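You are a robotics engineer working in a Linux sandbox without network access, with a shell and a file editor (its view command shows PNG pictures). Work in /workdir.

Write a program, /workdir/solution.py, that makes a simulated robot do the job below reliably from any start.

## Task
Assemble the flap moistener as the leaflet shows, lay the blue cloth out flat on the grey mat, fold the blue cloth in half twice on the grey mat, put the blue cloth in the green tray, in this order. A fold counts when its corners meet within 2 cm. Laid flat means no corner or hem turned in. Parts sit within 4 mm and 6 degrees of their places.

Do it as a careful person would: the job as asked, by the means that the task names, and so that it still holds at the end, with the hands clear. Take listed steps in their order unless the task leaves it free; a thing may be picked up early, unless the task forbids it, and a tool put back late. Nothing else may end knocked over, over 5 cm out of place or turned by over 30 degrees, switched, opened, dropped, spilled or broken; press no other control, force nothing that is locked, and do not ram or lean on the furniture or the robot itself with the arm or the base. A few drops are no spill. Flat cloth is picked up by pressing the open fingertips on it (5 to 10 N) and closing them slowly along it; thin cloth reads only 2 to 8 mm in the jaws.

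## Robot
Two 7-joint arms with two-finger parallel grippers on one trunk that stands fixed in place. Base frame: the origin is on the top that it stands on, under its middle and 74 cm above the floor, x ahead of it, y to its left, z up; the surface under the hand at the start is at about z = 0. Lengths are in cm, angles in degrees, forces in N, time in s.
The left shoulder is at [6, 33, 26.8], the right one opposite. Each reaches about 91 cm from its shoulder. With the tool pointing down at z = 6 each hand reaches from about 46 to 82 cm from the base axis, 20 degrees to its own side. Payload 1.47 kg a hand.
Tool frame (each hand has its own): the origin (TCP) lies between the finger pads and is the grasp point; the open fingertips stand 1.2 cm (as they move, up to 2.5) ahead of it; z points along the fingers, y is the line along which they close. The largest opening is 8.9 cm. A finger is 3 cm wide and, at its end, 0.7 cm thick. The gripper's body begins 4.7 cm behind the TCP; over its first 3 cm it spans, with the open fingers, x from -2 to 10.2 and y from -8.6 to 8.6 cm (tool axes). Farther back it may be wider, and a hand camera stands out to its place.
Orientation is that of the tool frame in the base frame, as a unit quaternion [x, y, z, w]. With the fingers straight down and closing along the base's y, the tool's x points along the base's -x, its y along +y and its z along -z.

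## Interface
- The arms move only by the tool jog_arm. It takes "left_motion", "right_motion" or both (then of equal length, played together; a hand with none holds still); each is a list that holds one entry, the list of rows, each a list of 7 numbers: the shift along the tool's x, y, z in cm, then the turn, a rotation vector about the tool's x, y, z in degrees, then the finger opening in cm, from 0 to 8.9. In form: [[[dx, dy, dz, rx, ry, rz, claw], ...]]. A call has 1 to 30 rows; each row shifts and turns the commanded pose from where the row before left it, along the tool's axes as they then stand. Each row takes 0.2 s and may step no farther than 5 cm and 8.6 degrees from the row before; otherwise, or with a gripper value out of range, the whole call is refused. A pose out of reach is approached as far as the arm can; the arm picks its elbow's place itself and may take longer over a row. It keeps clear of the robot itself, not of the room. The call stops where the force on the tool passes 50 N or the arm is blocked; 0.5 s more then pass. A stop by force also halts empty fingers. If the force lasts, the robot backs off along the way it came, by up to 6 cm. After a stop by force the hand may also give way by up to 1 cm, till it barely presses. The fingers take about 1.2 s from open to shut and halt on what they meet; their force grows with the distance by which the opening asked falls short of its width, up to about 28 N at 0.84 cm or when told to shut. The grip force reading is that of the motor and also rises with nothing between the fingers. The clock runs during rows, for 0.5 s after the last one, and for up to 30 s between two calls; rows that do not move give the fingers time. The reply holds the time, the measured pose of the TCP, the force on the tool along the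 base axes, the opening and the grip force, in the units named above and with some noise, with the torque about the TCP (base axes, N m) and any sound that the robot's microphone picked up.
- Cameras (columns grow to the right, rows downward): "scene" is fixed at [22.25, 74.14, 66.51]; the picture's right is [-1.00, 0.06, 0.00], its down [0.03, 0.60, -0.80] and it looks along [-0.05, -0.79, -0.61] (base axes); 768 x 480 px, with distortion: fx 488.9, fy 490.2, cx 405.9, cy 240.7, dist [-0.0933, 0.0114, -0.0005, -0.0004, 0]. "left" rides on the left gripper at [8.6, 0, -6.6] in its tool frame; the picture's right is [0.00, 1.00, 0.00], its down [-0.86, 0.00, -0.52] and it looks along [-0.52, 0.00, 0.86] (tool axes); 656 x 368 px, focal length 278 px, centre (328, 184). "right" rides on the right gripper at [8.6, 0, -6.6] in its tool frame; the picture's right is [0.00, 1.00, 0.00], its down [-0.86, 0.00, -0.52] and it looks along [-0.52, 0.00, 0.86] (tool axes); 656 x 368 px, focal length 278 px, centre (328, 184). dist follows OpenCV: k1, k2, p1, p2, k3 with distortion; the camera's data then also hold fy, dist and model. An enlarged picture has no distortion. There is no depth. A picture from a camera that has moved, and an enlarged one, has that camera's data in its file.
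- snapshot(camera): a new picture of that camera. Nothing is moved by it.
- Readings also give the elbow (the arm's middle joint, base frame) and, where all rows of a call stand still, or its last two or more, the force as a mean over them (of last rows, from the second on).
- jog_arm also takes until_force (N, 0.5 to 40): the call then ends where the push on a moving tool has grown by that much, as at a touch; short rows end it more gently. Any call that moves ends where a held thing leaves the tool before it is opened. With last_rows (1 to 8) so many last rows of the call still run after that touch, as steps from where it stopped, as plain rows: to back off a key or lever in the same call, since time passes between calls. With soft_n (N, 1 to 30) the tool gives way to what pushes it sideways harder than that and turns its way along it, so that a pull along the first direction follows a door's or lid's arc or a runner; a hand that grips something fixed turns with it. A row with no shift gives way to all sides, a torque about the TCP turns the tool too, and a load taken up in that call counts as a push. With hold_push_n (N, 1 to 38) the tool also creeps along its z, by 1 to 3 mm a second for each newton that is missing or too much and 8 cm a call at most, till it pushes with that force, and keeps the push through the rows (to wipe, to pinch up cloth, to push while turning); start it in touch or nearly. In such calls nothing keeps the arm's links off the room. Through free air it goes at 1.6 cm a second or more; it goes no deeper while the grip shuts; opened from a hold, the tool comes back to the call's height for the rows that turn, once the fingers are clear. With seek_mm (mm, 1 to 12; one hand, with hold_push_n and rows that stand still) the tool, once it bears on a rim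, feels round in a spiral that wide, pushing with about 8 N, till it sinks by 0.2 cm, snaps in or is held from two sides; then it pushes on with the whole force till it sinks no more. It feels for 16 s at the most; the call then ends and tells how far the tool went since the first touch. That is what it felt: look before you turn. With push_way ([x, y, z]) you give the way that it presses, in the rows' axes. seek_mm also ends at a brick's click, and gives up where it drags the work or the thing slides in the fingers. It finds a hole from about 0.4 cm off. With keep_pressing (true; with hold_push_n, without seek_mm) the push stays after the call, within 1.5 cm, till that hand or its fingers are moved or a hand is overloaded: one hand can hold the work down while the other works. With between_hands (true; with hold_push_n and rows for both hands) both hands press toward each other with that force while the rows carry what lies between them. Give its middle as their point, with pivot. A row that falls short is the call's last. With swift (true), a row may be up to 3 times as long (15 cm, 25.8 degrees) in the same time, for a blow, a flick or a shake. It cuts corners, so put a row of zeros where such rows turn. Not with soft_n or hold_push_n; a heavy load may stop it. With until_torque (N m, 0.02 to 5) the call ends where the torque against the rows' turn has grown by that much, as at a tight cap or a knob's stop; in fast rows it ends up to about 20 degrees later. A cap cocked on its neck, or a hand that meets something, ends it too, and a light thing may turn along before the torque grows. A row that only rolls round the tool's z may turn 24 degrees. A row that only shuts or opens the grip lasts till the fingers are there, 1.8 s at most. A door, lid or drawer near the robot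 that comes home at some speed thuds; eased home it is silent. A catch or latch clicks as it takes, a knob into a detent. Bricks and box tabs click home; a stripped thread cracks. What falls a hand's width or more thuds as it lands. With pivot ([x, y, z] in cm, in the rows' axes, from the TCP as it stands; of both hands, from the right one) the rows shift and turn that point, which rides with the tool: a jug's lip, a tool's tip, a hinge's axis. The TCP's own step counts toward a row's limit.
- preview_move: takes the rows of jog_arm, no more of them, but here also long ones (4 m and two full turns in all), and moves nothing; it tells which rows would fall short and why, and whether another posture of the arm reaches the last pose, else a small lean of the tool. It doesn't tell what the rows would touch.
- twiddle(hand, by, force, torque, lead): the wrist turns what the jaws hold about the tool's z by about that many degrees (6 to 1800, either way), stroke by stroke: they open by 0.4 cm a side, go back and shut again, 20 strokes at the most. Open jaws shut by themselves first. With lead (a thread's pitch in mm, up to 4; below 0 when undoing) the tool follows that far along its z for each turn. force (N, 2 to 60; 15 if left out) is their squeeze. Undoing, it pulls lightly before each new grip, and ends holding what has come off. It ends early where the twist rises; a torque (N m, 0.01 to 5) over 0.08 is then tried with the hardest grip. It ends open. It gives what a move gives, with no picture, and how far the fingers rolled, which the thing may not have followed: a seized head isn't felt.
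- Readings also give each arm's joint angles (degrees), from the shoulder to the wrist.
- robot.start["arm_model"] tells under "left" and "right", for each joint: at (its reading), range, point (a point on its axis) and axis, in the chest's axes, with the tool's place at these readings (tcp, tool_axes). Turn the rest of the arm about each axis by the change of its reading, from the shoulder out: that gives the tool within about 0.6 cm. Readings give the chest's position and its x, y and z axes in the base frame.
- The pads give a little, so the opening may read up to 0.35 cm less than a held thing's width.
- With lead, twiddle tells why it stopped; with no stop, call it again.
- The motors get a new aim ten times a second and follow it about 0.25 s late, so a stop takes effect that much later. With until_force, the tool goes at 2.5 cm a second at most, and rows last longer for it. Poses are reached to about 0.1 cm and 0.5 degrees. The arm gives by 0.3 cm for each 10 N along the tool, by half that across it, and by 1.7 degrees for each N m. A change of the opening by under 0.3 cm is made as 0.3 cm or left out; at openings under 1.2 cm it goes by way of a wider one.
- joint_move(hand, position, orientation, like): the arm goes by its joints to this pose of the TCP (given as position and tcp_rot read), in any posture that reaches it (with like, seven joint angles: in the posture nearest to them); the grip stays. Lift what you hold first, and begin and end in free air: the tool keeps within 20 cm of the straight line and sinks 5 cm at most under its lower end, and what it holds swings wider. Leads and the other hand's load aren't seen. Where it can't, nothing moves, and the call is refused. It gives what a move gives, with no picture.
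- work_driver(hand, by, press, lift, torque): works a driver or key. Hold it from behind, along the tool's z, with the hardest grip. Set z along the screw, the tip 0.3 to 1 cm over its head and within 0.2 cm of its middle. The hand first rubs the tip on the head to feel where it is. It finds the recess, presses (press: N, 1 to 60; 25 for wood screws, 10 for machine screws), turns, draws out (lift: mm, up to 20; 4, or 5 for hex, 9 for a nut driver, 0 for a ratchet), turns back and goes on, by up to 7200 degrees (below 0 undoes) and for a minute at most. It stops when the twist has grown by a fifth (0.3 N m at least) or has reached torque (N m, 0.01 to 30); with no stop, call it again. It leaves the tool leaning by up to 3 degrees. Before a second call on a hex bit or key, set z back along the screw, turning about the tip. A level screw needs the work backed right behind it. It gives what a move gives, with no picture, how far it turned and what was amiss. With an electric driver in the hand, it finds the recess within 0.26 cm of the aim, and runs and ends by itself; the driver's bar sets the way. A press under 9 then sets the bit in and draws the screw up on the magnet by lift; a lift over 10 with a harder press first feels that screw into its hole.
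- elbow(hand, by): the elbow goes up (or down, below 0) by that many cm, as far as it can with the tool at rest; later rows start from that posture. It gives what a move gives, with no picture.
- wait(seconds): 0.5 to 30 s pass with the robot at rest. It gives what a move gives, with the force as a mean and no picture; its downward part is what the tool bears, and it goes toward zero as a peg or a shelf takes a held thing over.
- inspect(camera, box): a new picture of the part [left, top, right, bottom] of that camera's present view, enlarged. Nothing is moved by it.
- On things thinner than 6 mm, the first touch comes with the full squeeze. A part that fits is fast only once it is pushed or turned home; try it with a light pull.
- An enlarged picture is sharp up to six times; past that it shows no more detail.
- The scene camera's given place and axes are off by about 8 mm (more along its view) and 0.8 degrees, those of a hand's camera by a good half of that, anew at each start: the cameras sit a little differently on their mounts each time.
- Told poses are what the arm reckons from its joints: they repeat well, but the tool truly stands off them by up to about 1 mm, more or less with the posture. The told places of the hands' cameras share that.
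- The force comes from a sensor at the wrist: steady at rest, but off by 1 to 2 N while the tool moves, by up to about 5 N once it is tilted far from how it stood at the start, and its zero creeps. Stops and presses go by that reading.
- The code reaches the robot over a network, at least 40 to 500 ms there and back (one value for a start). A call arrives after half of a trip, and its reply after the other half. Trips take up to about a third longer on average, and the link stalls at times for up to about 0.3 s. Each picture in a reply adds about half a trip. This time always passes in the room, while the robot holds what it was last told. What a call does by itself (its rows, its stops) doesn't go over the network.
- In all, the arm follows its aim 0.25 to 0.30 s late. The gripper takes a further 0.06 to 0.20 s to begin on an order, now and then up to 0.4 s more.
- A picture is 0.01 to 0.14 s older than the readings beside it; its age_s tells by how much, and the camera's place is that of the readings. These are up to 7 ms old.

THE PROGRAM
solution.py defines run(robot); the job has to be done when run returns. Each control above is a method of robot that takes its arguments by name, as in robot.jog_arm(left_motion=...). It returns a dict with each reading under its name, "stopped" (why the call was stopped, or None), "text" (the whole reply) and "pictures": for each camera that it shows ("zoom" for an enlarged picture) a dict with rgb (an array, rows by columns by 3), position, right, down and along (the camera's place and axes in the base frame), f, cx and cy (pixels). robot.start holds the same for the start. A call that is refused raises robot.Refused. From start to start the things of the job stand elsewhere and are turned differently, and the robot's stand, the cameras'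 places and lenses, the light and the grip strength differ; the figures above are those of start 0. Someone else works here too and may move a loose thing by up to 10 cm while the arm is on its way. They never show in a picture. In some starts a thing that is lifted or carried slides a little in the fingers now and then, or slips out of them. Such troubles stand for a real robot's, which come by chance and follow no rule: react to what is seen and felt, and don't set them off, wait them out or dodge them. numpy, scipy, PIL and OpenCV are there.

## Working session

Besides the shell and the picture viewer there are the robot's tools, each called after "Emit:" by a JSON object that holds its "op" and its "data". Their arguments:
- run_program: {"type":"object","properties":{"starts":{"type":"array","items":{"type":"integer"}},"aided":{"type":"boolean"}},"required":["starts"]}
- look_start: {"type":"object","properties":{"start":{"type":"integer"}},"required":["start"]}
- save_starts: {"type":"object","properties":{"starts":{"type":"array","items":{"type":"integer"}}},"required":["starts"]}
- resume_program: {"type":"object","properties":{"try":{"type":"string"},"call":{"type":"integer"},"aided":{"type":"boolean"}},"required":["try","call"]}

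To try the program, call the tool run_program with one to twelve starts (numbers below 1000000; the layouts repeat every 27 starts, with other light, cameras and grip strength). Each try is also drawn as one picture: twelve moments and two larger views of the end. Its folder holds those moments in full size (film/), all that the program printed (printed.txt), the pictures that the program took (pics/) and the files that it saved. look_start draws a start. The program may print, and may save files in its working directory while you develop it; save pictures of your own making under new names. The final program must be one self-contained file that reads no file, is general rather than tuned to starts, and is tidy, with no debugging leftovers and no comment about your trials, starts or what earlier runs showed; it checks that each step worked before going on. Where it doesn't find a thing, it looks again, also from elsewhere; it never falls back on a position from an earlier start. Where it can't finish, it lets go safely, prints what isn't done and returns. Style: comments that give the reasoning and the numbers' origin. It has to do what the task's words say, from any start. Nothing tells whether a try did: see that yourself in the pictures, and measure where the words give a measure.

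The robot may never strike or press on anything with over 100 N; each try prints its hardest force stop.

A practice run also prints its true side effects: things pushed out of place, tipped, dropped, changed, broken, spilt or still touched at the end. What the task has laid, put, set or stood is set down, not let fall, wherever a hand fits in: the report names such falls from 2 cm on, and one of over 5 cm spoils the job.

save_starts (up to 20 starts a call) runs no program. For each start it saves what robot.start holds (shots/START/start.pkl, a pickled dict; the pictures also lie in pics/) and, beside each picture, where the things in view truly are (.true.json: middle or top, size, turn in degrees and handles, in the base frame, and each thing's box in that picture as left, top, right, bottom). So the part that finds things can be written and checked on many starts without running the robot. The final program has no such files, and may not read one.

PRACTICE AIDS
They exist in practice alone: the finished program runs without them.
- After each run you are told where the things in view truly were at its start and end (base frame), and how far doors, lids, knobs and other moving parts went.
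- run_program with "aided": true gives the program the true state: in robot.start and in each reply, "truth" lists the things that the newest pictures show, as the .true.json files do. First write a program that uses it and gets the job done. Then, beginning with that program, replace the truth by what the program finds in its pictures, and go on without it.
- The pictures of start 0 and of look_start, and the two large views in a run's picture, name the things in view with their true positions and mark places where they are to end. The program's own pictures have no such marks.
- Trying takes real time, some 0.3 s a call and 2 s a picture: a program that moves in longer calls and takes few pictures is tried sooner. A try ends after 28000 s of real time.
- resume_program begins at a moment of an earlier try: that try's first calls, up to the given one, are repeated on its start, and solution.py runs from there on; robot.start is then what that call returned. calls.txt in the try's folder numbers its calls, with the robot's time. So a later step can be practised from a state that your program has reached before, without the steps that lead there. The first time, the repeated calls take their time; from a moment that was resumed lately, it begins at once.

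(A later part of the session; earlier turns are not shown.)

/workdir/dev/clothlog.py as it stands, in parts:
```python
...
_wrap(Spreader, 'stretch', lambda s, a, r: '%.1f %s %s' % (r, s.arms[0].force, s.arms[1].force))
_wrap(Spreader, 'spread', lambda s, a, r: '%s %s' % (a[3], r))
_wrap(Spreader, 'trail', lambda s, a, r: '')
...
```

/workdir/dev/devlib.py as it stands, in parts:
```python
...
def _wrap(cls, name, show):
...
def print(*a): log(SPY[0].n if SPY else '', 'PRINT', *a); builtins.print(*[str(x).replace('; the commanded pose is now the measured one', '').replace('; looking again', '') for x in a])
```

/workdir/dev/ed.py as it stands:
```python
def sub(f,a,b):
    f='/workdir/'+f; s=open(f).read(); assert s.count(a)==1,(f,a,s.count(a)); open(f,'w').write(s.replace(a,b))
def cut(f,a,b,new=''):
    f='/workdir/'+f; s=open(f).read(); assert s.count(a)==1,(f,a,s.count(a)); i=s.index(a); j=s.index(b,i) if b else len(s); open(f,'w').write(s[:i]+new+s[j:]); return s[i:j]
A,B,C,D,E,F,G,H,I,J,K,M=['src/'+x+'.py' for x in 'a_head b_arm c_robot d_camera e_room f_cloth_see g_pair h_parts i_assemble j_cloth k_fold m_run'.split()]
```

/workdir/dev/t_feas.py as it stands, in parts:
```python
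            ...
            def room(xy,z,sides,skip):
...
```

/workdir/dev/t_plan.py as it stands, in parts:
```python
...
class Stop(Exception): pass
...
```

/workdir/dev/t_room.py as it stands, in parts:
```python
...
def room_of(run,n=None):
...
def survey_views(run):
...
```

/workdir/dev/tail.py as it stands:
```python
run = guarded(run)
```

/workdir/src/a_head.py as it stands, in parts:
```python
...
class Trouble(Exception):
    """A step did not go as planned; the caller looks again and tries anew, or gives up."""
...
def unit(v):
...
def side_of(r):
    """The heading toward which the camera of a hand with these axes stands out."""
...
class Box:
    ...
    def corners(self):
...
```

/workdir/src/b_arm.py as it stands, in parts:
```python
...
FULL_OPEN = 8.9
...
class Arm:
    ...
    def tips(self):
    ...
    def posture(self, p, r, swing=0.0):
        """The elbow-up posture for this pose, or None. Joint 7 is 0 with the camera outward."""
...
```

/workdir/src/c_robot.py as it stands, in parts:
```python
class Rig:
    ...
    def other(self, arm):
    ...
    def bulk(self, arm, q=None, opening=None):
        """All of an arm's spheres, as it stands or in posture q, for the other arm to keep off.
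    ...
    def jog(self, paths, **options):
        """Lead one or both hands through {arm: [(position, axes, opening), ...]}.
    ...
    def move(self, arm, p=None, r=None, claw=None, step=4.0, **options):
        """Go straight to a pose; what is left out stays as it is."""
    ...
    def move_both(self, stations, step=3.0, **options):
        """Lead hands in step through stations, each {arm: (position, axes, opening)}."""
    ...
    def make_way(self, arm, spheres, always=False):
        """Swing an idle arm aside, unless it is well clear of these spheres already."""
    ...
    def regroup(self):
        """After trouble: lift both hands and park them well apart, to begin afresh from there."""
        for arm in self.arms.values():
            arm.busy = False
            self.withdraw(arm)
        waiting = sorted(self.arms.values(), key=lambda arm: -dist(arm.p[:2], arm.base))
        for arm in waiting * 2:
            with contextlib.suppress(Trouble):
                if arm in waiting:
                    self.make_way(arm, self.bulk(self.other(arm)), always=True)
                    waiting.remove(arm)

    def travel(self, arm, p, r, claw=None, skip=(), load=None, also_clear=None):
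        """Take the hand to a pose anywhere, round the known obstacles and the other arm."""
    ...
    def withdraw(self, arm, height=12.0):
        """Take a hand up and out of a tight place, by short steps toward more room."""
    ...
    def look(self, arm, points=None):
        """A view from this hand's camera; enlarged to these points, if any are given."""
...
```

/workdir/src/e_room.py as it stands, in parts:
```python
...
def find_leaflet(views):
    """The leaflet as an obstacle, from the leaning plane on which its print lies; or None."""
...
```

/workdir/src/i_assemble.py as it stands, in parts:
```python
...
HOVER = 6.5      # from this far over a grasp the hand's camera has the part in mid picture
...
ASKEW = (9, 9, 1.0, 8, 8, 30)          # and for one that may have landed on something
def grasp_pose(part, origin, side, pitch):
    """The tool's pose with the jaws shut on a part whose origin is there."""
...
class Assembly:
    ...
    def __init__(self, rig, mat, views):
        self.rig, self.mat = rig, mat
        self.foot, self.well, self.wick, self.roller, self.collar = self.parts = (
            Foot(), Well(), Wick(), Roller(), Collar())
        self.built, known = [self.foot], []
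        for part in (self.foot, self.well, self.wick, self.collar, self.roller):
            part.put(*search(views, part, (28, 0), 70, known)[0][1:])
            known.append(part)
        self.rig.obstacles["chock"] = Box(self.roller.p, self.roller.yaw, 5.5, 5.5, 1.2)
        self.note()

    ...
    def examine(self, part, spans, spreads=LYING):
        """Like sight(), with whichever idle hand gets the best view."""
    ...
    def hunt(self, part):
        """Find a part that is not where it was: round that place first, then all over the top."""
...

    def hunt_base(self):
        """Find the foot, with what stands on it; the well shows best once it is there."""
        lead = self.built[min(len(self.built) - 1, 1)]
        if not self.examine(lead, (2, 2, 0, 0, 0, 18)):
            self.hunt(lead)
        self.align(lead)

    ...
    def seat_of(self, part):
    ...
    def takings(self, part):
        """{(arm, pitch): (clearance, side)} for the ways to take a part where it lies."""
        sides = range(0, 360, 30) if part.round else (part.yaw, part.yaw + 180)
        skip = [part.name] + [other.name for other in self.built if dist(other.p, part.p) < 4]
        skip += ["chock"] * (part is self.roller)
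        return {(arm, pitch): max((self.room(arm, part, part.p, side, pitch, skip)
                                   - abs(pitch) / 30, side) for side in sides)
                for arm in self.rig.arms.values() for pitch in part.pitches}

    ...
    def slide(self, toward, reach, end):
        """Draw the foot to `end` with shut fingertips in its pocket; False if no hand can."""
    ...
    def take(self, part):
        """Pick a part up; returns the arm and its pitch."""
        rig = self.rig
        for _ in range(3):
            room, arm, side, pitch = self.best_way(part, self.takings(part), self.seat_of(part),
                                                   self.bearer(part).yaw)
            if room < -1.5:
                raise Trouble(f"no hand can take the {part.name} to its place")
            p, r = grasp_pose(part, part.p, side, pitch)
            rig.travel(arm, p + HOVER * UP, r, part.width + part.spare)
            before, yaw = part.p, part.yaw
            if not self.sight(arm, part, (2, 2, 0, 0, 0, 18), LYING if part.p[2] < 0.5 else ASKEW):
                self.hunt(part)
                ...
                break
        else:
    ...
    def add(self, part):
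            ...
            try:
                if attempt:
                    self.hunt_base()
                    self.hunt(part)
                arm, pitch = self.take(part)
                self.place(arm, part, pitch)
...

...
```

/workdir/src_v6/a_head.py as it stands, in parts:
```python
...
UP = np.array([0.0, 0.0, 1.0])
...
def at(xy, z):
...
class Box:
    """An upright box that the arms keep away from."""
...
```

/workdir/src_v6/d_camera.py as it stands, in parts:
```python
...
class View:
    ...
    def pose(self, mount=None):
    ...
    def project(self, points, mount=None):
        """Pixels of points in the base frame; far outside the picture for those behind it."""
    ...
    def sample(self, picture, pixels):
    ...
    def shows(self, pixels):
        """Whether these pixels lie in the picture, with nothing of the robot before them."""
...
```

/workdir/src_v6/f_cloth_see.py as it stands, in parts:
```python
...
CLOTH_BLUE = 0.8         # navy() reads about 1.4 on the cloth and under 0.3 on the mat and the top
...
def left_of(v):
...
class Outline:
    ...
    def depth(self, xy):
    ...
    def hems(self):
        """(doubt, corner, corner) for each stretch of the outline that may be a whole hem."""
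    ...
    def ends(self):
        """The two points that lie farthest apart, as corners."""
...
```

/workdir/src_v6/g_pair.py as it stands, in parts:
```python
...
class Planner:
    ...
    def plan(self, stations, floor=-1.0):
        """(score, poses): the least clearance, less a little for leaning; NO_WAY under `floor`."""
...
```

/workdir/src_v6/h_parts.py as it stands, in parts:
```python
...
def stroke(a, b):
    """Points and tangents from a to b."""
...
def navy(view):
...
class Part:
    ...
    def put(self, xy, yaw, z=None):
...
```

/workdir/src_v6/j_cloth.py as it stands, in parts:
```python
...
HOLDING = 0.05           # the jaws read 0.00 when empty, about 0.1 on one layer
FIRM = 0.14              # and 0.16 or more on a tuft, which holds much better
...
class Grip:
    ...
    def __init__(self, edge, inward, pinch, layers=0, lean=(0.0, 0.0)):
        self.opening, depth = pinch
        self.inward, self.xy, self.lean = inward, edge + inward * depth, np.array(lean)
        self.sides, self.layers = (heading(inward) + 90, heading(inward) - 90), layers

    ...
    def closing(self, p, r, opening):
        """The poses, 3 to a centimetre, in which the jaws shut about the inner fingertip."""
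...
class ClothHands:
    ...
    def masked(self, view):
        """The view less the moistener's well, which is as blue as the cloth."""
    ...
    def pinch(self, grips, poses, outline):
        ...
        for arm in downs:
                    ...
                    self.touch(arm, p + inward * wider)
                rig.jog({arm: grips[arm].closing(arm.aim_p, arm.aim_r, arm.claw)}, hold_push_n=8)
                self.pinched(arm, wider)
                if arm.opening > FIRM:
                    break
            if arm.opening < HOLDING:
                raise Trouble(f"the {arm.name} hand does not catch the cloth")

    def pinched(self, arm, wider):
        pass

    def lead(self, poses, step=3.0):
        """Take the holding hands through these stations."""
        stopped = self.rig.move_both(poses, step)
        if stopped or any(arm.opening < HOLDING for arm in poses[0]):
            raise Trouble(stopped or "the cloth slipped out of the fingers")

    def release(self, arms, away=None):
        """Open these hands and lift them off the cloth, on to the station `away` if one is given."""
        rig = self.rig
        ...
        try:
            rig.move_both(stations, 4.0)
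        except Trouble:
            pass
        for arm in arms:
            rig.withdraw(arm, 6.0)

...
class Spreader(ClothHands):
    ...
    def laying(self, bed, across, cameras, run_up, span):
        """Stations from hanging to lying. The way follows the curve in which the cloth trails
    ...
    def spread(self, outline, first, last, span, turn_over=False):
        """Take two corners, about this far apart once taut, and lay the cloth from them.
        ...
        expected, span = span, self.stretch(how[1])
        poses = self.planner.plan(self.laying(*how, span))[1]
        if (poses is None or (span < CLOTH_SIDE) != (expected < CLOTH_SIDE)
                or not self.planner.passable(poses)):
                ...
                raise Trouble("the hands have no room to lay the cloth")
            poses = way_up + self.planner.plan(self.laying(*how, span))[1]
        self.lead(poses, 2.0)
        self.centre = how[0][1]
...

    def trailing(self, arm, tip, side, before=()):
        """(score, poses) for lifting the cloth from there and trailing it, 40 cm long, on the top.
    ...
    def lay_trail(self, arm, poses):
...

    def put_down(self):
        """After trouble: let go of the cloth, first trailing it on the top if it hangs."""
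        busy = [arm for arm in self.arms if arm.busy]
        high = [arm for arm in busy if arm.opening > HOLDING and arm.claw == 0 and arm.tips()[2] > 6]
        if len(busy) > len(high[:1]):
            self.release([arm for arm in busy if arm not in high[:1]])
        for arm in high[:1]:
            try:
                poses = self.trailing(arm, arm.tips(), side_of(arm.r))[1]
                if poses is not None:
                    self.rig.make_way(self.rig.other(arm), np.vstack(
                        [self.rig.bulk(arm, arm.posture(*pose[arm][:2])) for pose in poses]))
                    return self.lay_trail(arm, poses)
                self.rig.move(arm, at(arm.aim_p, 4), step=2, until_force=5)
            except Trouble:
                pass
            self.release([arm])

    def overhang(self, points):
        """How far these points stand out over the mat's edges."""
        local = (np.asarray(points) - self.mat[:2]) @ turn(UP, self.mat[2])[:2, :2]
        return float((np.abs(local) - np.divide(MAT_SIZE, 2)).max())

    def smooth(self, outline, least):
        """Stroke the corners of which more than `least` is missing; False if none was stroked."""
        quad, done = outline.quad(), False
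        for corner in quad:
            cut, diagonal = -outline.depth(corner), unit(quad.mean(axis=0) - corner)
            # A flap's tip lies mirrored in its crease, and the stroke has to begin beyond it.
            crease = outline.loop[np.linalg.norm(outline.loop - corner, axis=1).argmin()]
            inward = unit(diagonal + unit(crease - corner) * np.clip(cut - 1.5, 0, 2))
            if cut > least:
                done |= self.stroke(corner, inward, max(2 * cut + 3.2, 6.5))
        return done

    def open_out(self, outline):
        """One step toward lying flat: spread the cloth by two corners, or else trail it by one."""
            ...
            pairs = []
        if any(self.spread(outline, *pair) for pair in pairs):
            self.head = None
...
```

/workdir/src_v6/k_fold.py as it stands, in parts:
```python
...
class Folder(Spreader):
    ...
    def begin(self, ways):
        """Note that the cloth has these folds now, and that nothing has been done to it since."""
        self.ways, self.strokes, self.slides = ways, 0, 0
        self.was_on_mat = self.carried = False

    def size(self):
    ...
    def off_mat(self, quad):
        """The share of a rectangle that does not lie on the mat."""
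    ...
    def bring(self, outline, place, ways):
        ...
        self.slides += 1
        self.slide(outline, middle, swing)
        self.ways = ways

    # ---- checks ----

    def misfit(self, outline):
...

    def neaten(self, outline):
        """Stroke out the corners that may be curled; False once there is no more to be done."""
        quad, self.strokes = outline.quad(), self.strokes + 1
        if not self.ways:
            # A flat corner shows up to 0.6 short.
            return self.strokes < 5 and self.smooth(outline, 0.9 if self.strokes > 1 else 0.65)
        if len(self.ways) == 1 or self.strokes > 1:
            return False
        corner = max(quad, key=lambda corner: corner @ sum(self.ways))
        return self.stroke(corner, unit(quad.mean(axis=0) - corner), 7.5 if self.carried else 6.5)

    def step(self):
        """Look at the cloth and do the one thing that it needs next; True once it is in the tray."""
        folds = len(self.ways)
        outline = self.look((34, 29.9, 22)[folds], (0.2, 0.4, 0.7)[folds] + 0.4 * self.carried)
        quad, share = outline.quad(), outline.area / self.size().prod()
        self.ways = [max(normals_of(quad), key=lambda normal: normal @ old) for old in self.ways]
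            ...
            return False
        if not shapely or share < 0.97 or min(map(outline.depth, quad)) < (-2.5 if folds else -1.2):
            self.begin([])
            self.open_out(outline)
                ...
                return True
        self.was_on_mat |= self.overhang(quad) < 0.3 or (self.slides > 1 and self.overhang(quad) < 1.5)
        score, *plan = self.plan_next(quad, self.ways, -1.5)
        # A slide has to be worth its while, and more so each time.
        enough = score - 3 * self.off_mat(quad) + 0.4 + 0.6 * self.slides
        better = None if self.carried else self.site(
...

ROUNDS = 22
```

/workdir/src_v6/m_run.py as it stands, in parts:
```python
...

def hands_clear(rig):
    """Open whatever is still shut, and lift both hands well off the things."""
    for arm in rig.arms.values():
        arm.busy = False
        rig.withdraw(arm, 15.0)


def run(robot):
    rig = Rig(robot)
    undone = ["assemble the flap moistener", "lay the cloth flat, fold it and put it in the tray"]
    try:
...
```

```bash
cd /workdir/dev; python3 - <<'EOF'
from ed import *
sub(I,'''                if attempt:
                    self.hunt_base()
                    self.hunt(part)
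''','''                if attempt:
                    self.find(part)
''')
sub(I,'''    def hunt_base(self):''','''    def find(self, part):
        """Find a part anew: where it was left, or askew on its place, or wherever it has got to."""
        last, bearer = (part.p, part.yaw, part.p[2]), self.bearer(part)
        for place in (last, (bearer.p, bearer.yaw, self.seat_of(part)[2] + 0.6)):
            part.put(*place)
            with contextlib.suppress(Trouble):
                if self.examine(part, (2, 2, 0.8, 0, 0, 18), ASKEW):
                    return
        part.put(*last[:2])
        self.hunt_base()
        self.hunt(part)

    def hunt_base(self):''')
# options that failed are tried last
sub(I,'''        return {(arm, pitch): max((self.room(arm, part, part.p, side, pitch, skip)
                                   - abs(pitch) / 30, side) for side in sides)
''','''        return {(arm, pitch): max((self.room(arm, part, part.p, side, pitch, skip) - abs(pitch) / 30
                                   - self.tried.count((part, arm, round(side / 45) % 8)) / 2, side)
                                  for side in sides)
''')
sub(I,'''        self.built, known = [self.foot], []
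''','''        self.built, known = [self.foot], []
        self.tried = []          # (part, arm, side): after a failure, another way goes first
''')
sub(I,'''            p, r = grasp_pose(part, part.p, side, pitch)
            rig.travel(arm, p + HOVER * UP, r, part.width + part.spare)
''','''            p, r = grasp_pose(part, part.p, side, pitch)
            self.tried.append((part, arm, round(side / 45) % 8))
            rig.travel(arm, p + HOVER * UP, r, part.width + part.spare)
''')

# ---- cloth
sub(J,'''                rig.jog({arm: grips[arm].closing(arm.aim_p, arm.aim_r, arm.claw)}, hold_push_n=8)
                self.pinched(arm, wider)
                if arm.opening > FIRM:
                    break
            if arm.opening < HOLDING:
                raise Trouble(f"the {arm.name} hand does not catch the cloth")
''','''                rig.jog({arm: grips[arm].closing(arm.aim_p, arm.aim_r, arm.claw)}, hold_push_n=8)
                self.pinched(arm, wider)
                if arm.opening > FIRM:
                    break
            if arm.opening < HOLDING:
                raise Trouble(f"the {arm.name} hand does not catch the cloth")
            if grips[arm].layers > 1 and self.left_behind(arm, grips[arm]) > 2:
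                raise Trouble(f"the {arm.name} hand has missed a layer")

    def left_behind(self, arm, grip):
        """How much of the place where the pinched edge lay is still blue."""
        marks = [grip.xy - grip.inward * (grip.depth - s) + left_of(grip.inward) * t * min(s, 1) / 2
                 for s in np.arange(0.4, grip.depth - 2.2, 0.1) for t in (-1, -0.5, 0, 0.5, 1)]
        view = self.masked(self.rig.look(arm, Box(grip.xy, 0, 12, 12, 0).corners()))
        pixels = view.project(np.c_[marks, np.full(len(marks), 0.1)])
        blue = (view.sample(navy(view), pixels[None])[0] > CLOTH_BLUE)[view.shows(pixels)]
        return blue.sum() / max(len(blue), 8)
''')
sub(J,'''        self.opening, depth = pinch
        self.inward, self.xy, self.lean = inward, edge + inward * depth, np.array(lean)''','''        self.opening, self.depth = pinch
        self.inward, self.xy, self.lean = inward, edge + inward * self.depth, np.array(lean)''')
sub(J,'''        poses = self.planner.plan(self.laying(*how, span))[1]
        if (poses is None''','''        poses = self.planner.plan(self.laying(*how, span), -3.0)[1]
        if (poses is None''')
sub(J,'''            poses = way_up + self.planner.plan(self.laying(*how, span))[1]
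''','''            poses = way_up + self.planner.plan(self.laying(*how, span), -20.0)[1]
''')
cut(J,'''    def put_down(self''','''    def overhang''','''    def put_down(self):
        """After trouble: let go of the cloth, first trailing it on the top if it hangs."""
        self.planner.known.clear()
        busy = [arm for arm in self.arms if arm.busy]
        high = [arm for arm in busy if arm.opening > HOLDING and arm.claw == 0 and arm.tips()[2] > 6]
        if len(busy) > len(high[:1]):
            self.release([arm for arm in busy if arm not in high[:1]])
        for arm in high[:1]:
            with contextlib.suppress(Trouble):
                poses = self.trailing(arm, arm.tips(), side_of(arm.r))[1]
                if poses is not None:
                    self.rig.make_way(self.rig.other(arm), np.vstack(
                        [self.rig.bulk(arm, arm.posture(*pose[arm][:2])) for pose in poses]))
                    self.lay_trail(arm, poses)
            if arm.busy:
                with contextlib.suppress(Trouble):
                    self.rig.move(arm, at(arm.aim_p, 4), step=2, until_force=5)
                self.release([arm])
        self.rig.regroup()

''')
sub(J,'''        try:
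            rig.move_both(stations, 4.0)
        except Trouble:
            pass
''','''        with contextlib.suppress(Trouble):
            rig.move_both(stations, 4.0)
''')
cut(J,'''    def smooth(self''','''    def open_out''','''    def smooth(self, outline, least):
        """Stroke the corners of which more than `least` is missing; tells for each if it was."""
        quad, done = outline.quad(), []
        for corner in quad:
            cut, diagonal = -outline.depth(corner), unit(quad.mean(axis=0) - corner)
            # A flap's tip lies mirrored in its crease, and the stroke has to begin beyond it.
            crease = outline.loop[np.linalg.norm(outline.loop - corner, axis=1).argmin()]
            inward = unit(diagonal + unit(crease - corner) * np.clip(cut - 1.5, 0, 2))
            if cut > least:
                done.append(self.stroke(corner, inward, max(2 * cut + 3.2, 6.5)))
        return done

''')
sub(J,'''        if any(self.spread(outline, *pair) for pair in pairs):''','''        # What strokes have not cured is tucked under, and will lie on top once it is turned over.
        if any(self.spread(outline, *pair, share > 0.9) for pair in pairs):''')
cut(K,'''    def neaten(self''','''    def step(self''','''    def neaten(self, outline):
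        """Stroke out the corners that may be curled; False once there is no more to be done."""
        quad, self.strokes = outline.quad(), self.strokes + 1
        if not self.ways and self.strokes < 4:
            # A flat corner shows up to 0.6 short.
            done = self.smooth(outline, 0.9 if self.strokes > 1 else 0.65)
            self.hemmed_in = not all(done)
            return any(done)
        if not self.ways or self.strokes > 1:
            return False
        # A curl in an upper layer does not show in the outline: all that were pinched are stroked.
        pinched = sorted(quad, key=lambda corner: -corner @ sum(self.ways))[:3 - len(self.ways)]
        return any([self.stroke(corner, unit(quad.mean(axis=0) - corner), 6.5 + self.carried)
                    for corner in pinched])

''')
sub(K,'''        self.was_on_mat = self.carried = False
''','''        self.was_on_mat = self.carried = self.hemmed_in = False
''')
sub(K,'''        if not shapely or share < 0.97 or min(map(outline.depth, quad)) < (-2.5 if folds else -1.2):
            self.begin([])''','''        flawed = share < 0.97 or min(map(outline.depth, quad)) < (-2.5 if folds else -1.2)
        if not shapely or (flawed and not self.hemmed_in):
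            self.begin([])''')
sub(K,'''        self.was_on_mat |= self.overhang(quad) < 0.3 or (self.slides > 1 and self.overhang(quad) < 1.5)
''','''        self.was_on_mat |= not flawed and self.overhang(quad) < (0.3 if self.slides < 2 else 1.5)
''')
sub(K,'''score - 3 * self.off_mat(quad) + 0.4 + 0.6 * self.slides''','''score - 3 * self.off_mat(quad) + 0.25 * (1 + self.slides) ** 2''')
sub(K,'''        self.slide(outline, middle, swing)
        self.ways = ways
''','''        self.slide(outline, middle, swing)
        # A corner that was out of the hands' reach gets its strokes at the new place.
        self.ways, self.strokes = ways, self.strokes * (not self.hemmed_in or self.slides > 2)
        self.hemmed_in = False
''')
sub(K,'ROUNDS = 22','ROUNDS = 30')
sub(M,'''def hands_clear(rig):
    """Open whatever is still shut, and lift both hands well off the things."""
    for arm in rig.arms.values():
        arm.busy = False
        rig.withdraw(arm, 15.0)
''','''def hands_clear(rig):
    """Set down whatever is still held, and lift both hands well off the things."""
    for arm in rig.arms.values():
        if arm.busy:
            with contextlib.suppress(Trouble):
                rig.move(arm, at(arm.aim_p, min(arm.aim_p[2], 3)), step=0.5, until_force=4)
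            rig.jog({arm: [(arm.aim_p, arm.aim_r, min(arm.opening + 2, FULL_OPEN))]})
        arm.busy = False
        rig.withdraw(arm, 15.0)
''')
EOF
cat >> clothlog.py <<'EOF'
_wrap(ClothHands, 'left_behind', lambda s, a, r: '%s %.2f' % (a[0].name, r))
EOF
sed -i "s/_wrap(Spreader, 'spread', lambda s, a, r: '%s %s' % (a\[3\], r))/_wrap(Spreader, 'spread', lambda s, a, r: '%s %s %s' % (a[3], a[4], r))/" clothlog.py
cat t_feas.py | head -30; cat t_home.py; ./build.sh dev/clothlog.py dev/full.py dev/tail.py
```

```text
from t_parts import *
import json,glob
exec(open('devlib.py').read().split('def truth_obstacles')[1].join(['def truth_obstacles','']).split('def cam_pose')[0])
def start_rig(s):
    rb=type('R',(),{})(); rb.start=pickle.load(open(f'../shots/{s}/start.pkl','rb')); rig=Rig(rb); T={}
    for f in glob.glob(f'../shots/{s}/pics/*.true.json'):
        for t in json.load(open(f))['things']: T.setdefault(t['name'],{}).update(t)
    truth_obstacles(rig,T); rig.obstacles.pop('roller chock',None)
    if 'moistener leaflet' in T:
        t=T['moistener leaflet']; rig.obstacles['moistener leaflet']=Board(t['centre'],t['yaw'],42,19.3,26.5)
    return rig,T
if __name__=='__main__':
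  for s in range(27):
    rig,T=start_rig(s); out=[]
    if 'moistener foot' not in T: print(s,'no foot'); continue
    fxy,fyaw=true_pose(Foot(),T)
    for P,w,tz,seat in ((Well,5.6,2,1),(Wick,4,.85,1.45),(Roller,3.8,2.0,4.3),(Collar,5.7,.45,5.4)):
        part=P()
        if NAMES[part.name] not in T: out.append(part.name+' ?'); continue
        xy,yaw=true_pose(part,T); res=[]
        for arm in rig.arms.values():
            other=rig.fixed_bulk(rig.other(arm))
            def room(xy,z,sides,skip):
                return max(min(rig.best_posture(arm,at(xy,z+tip_lead(w)+h),hand_down(sd),w+1.6,skip,other)[0] for h in (0,6)) for sd in sides)
            a=room(xy,tz,np.arange(0,360,30) if part.round else (yaw,yaw+180),(NAMES[part.name],))
            b=room(fxy,tz+seat,(fyaw+90,fyaw-90) if part.round else (fyaw,fyaw+180),list(NAMES.values()))
            res.append((min(a,b),arm.name[0],a,b))
        m=max(res); out.append('%s %s%.1f'%(part.name,m[1],m[0])+('' if m[0]>1 else ' '+str([(r[1],round(r[2],1),round(r[3],1)) for r in res])))
    print(s,fxy,fyaw,' | '.join(out))
from draw import *
for s in map(int,sys.argv[2:]):
    rig,T,mat,job=setup(s); t0=time.time(); chock(rig,T)
    if sys.argv[1]=='0': del rig.obstacles['moistener foot']
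    out='%d mat %s'%(s,mat); now=mat[:2]
    for k in range(3):
        r=job.site(now)
        if r is None: out+=' FAIL %.0fs'%(time.time()-t0); break
        q,ways=r; sc,_,g,o=job.plan_next(q,ways,-1.5); m=q.mean(0)
        out+=' | %.1f %s a%d off %.2f ways %s>%d %.0fs'%(sc,m,wrap(heading(q[1]-q[0])-mat[2],90),job.off_mat(q),[round(heading(w)) for w in ways],heading(o),time.time()-t0); t0=time.time()
        job.begin([*ways,o]); now=m+o*7.1
    print(out,flush=True)
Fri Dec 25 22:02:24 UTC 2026
```

```bash
cd /workdir/dev; cat > t_x.py <<'EOF'
from t_room import *
import time
rig,mat,job,out=room_of('056_start3',150)
vs,T=survey_views('056_start3'); rig.obstacles['leaflet']=find_leaflet(vs[:12])
def stop(*a): raise Stop(a)
job.pinch=stop
def tryit(tag,f):
    t0=time.time()
    try: r=f()
    except Stop as e: r='plan'
    print(tag,r,'%.0fs'%(time.time()-t0),flush=True)
_bb=job.best_bed
def bb(*a,**k):
    r=_bb(*a,**k); print('   bed %.1f'%r[0], None if r[2] is None else (r[2][0][1],r[2][0][2],r[2][1:])); return r
job.best_bed=bb
tryit('ends',lambda: job.spread(out,*out.ends(),34.0))
for d,a,b in out.hems()[:3]: tryit('hem %.1f %s %s'%(d,a.xy,b.xy),lambda: job.spread(out,a,b,24.0))
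EOF
(OMP_NUM_THREADS=1 timeout 500 python3 t_x.py > /tmp/a.txt 2>&1 &) ; OMP_NUM_THREADS=1 timeout 400 python3 t_home.py 1 1 3 6 0 2; cat /tmp/a.txt
```

```text
1 mat [ 28.3  19.  -90. ] | 1.0 [32.3 17. ] a-15 off 0.06 ways []>165 12s | 1.0 [32.3 19. ] a0 off 0.00 ways [180]>-90 15s | 1.8 [32.3 15. ] a0 off 0.00 ways [180, -90]>-48 1s
3 mat [ 13.6  -9.  -45. ] | 0.8 [ 23.5 -16.1] a15 off 0.14 ways []>150 7s | 0.6 [20.7 -4.8] a-45 off 0.10 ways [180]>-90 40s | 1.5 [19.3 -3.3] a-45 off 0.01 ways [180, -90]>-178 3s
6 mat [16.   6.6 45. ] | -0.3 [23.1  8. ] a-15 off 0.06 ways []>-60 5s | 0.6 [20.2  2.4] a44 off 0.05 ways [0]>89 43s | 1.9 [20.2 10.8] a44 off 0.00 ways [0, 90]>84 0s
0 mat [ 28.3   9.  -90. ] | 1.0 [30.3  5. ] a0 off 0.00 ways []>-90 7s | 1.5 [30.3 -1. ] a0 off 0.00 ways [-90]>0 2s | 2.0 [36.3 -1. ] a0 off 0.00 ways [-90, 0]>-44 1s
2 mat [ 28.3  24.  -90. ] | 1.1 [32.3 20. ] a0 off 0.04 ways []>180 6s | 0.8 [30.3 20. ] a0 off 0.00 ways [180]>-90 21s | 1.4 [30.3 12. ] a0 off 0.00 ways [180, -90]>38 0s
   bed -0.3 (array([24.2, -6.8]), np.float64(359.98786550612346), (np.float64(449.98786550612346), (0, 0), 4))
   bed 0.6 (array([24.2, -6.8]), np.float64(359.98786550612346), (np.float64(449.98786550612346), (180, 0), 4))
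   bed 0.6 None
   bed 0.6 None
ends plan 1s
   bed -2.6 (array([ 24.2, -11.1]), np.float64(404.98786550612346), (np.float64(314.98786550612346), (0, 0), 4))
   bed -2.6 None
   bed -2.6 None
   bed -2.4 (array([ 24.2, -11.1]), np.float64(224.98786550612346), (np.float64(134.98786550612346), (180, 180), 4))
hem 1.2 [26.5 18.2] [15.5 -9.5] plan 1s
   bed -2.6 (array([ 24.2, -11.1]), np.float64(404.98786550612346), (np.float64(314.98786550612346), (0, 0), 4))
   bed -2.6 None
   bed -2.3 (array([ 24.2, -11.1]), np.float64(404.98786550612346), (np.float64(494.98786550612346), (180, 0), 4))
   bed -2.3 None
hem 1.3 [23.1 15.9] [15.5 -9.5] plan 0s
```

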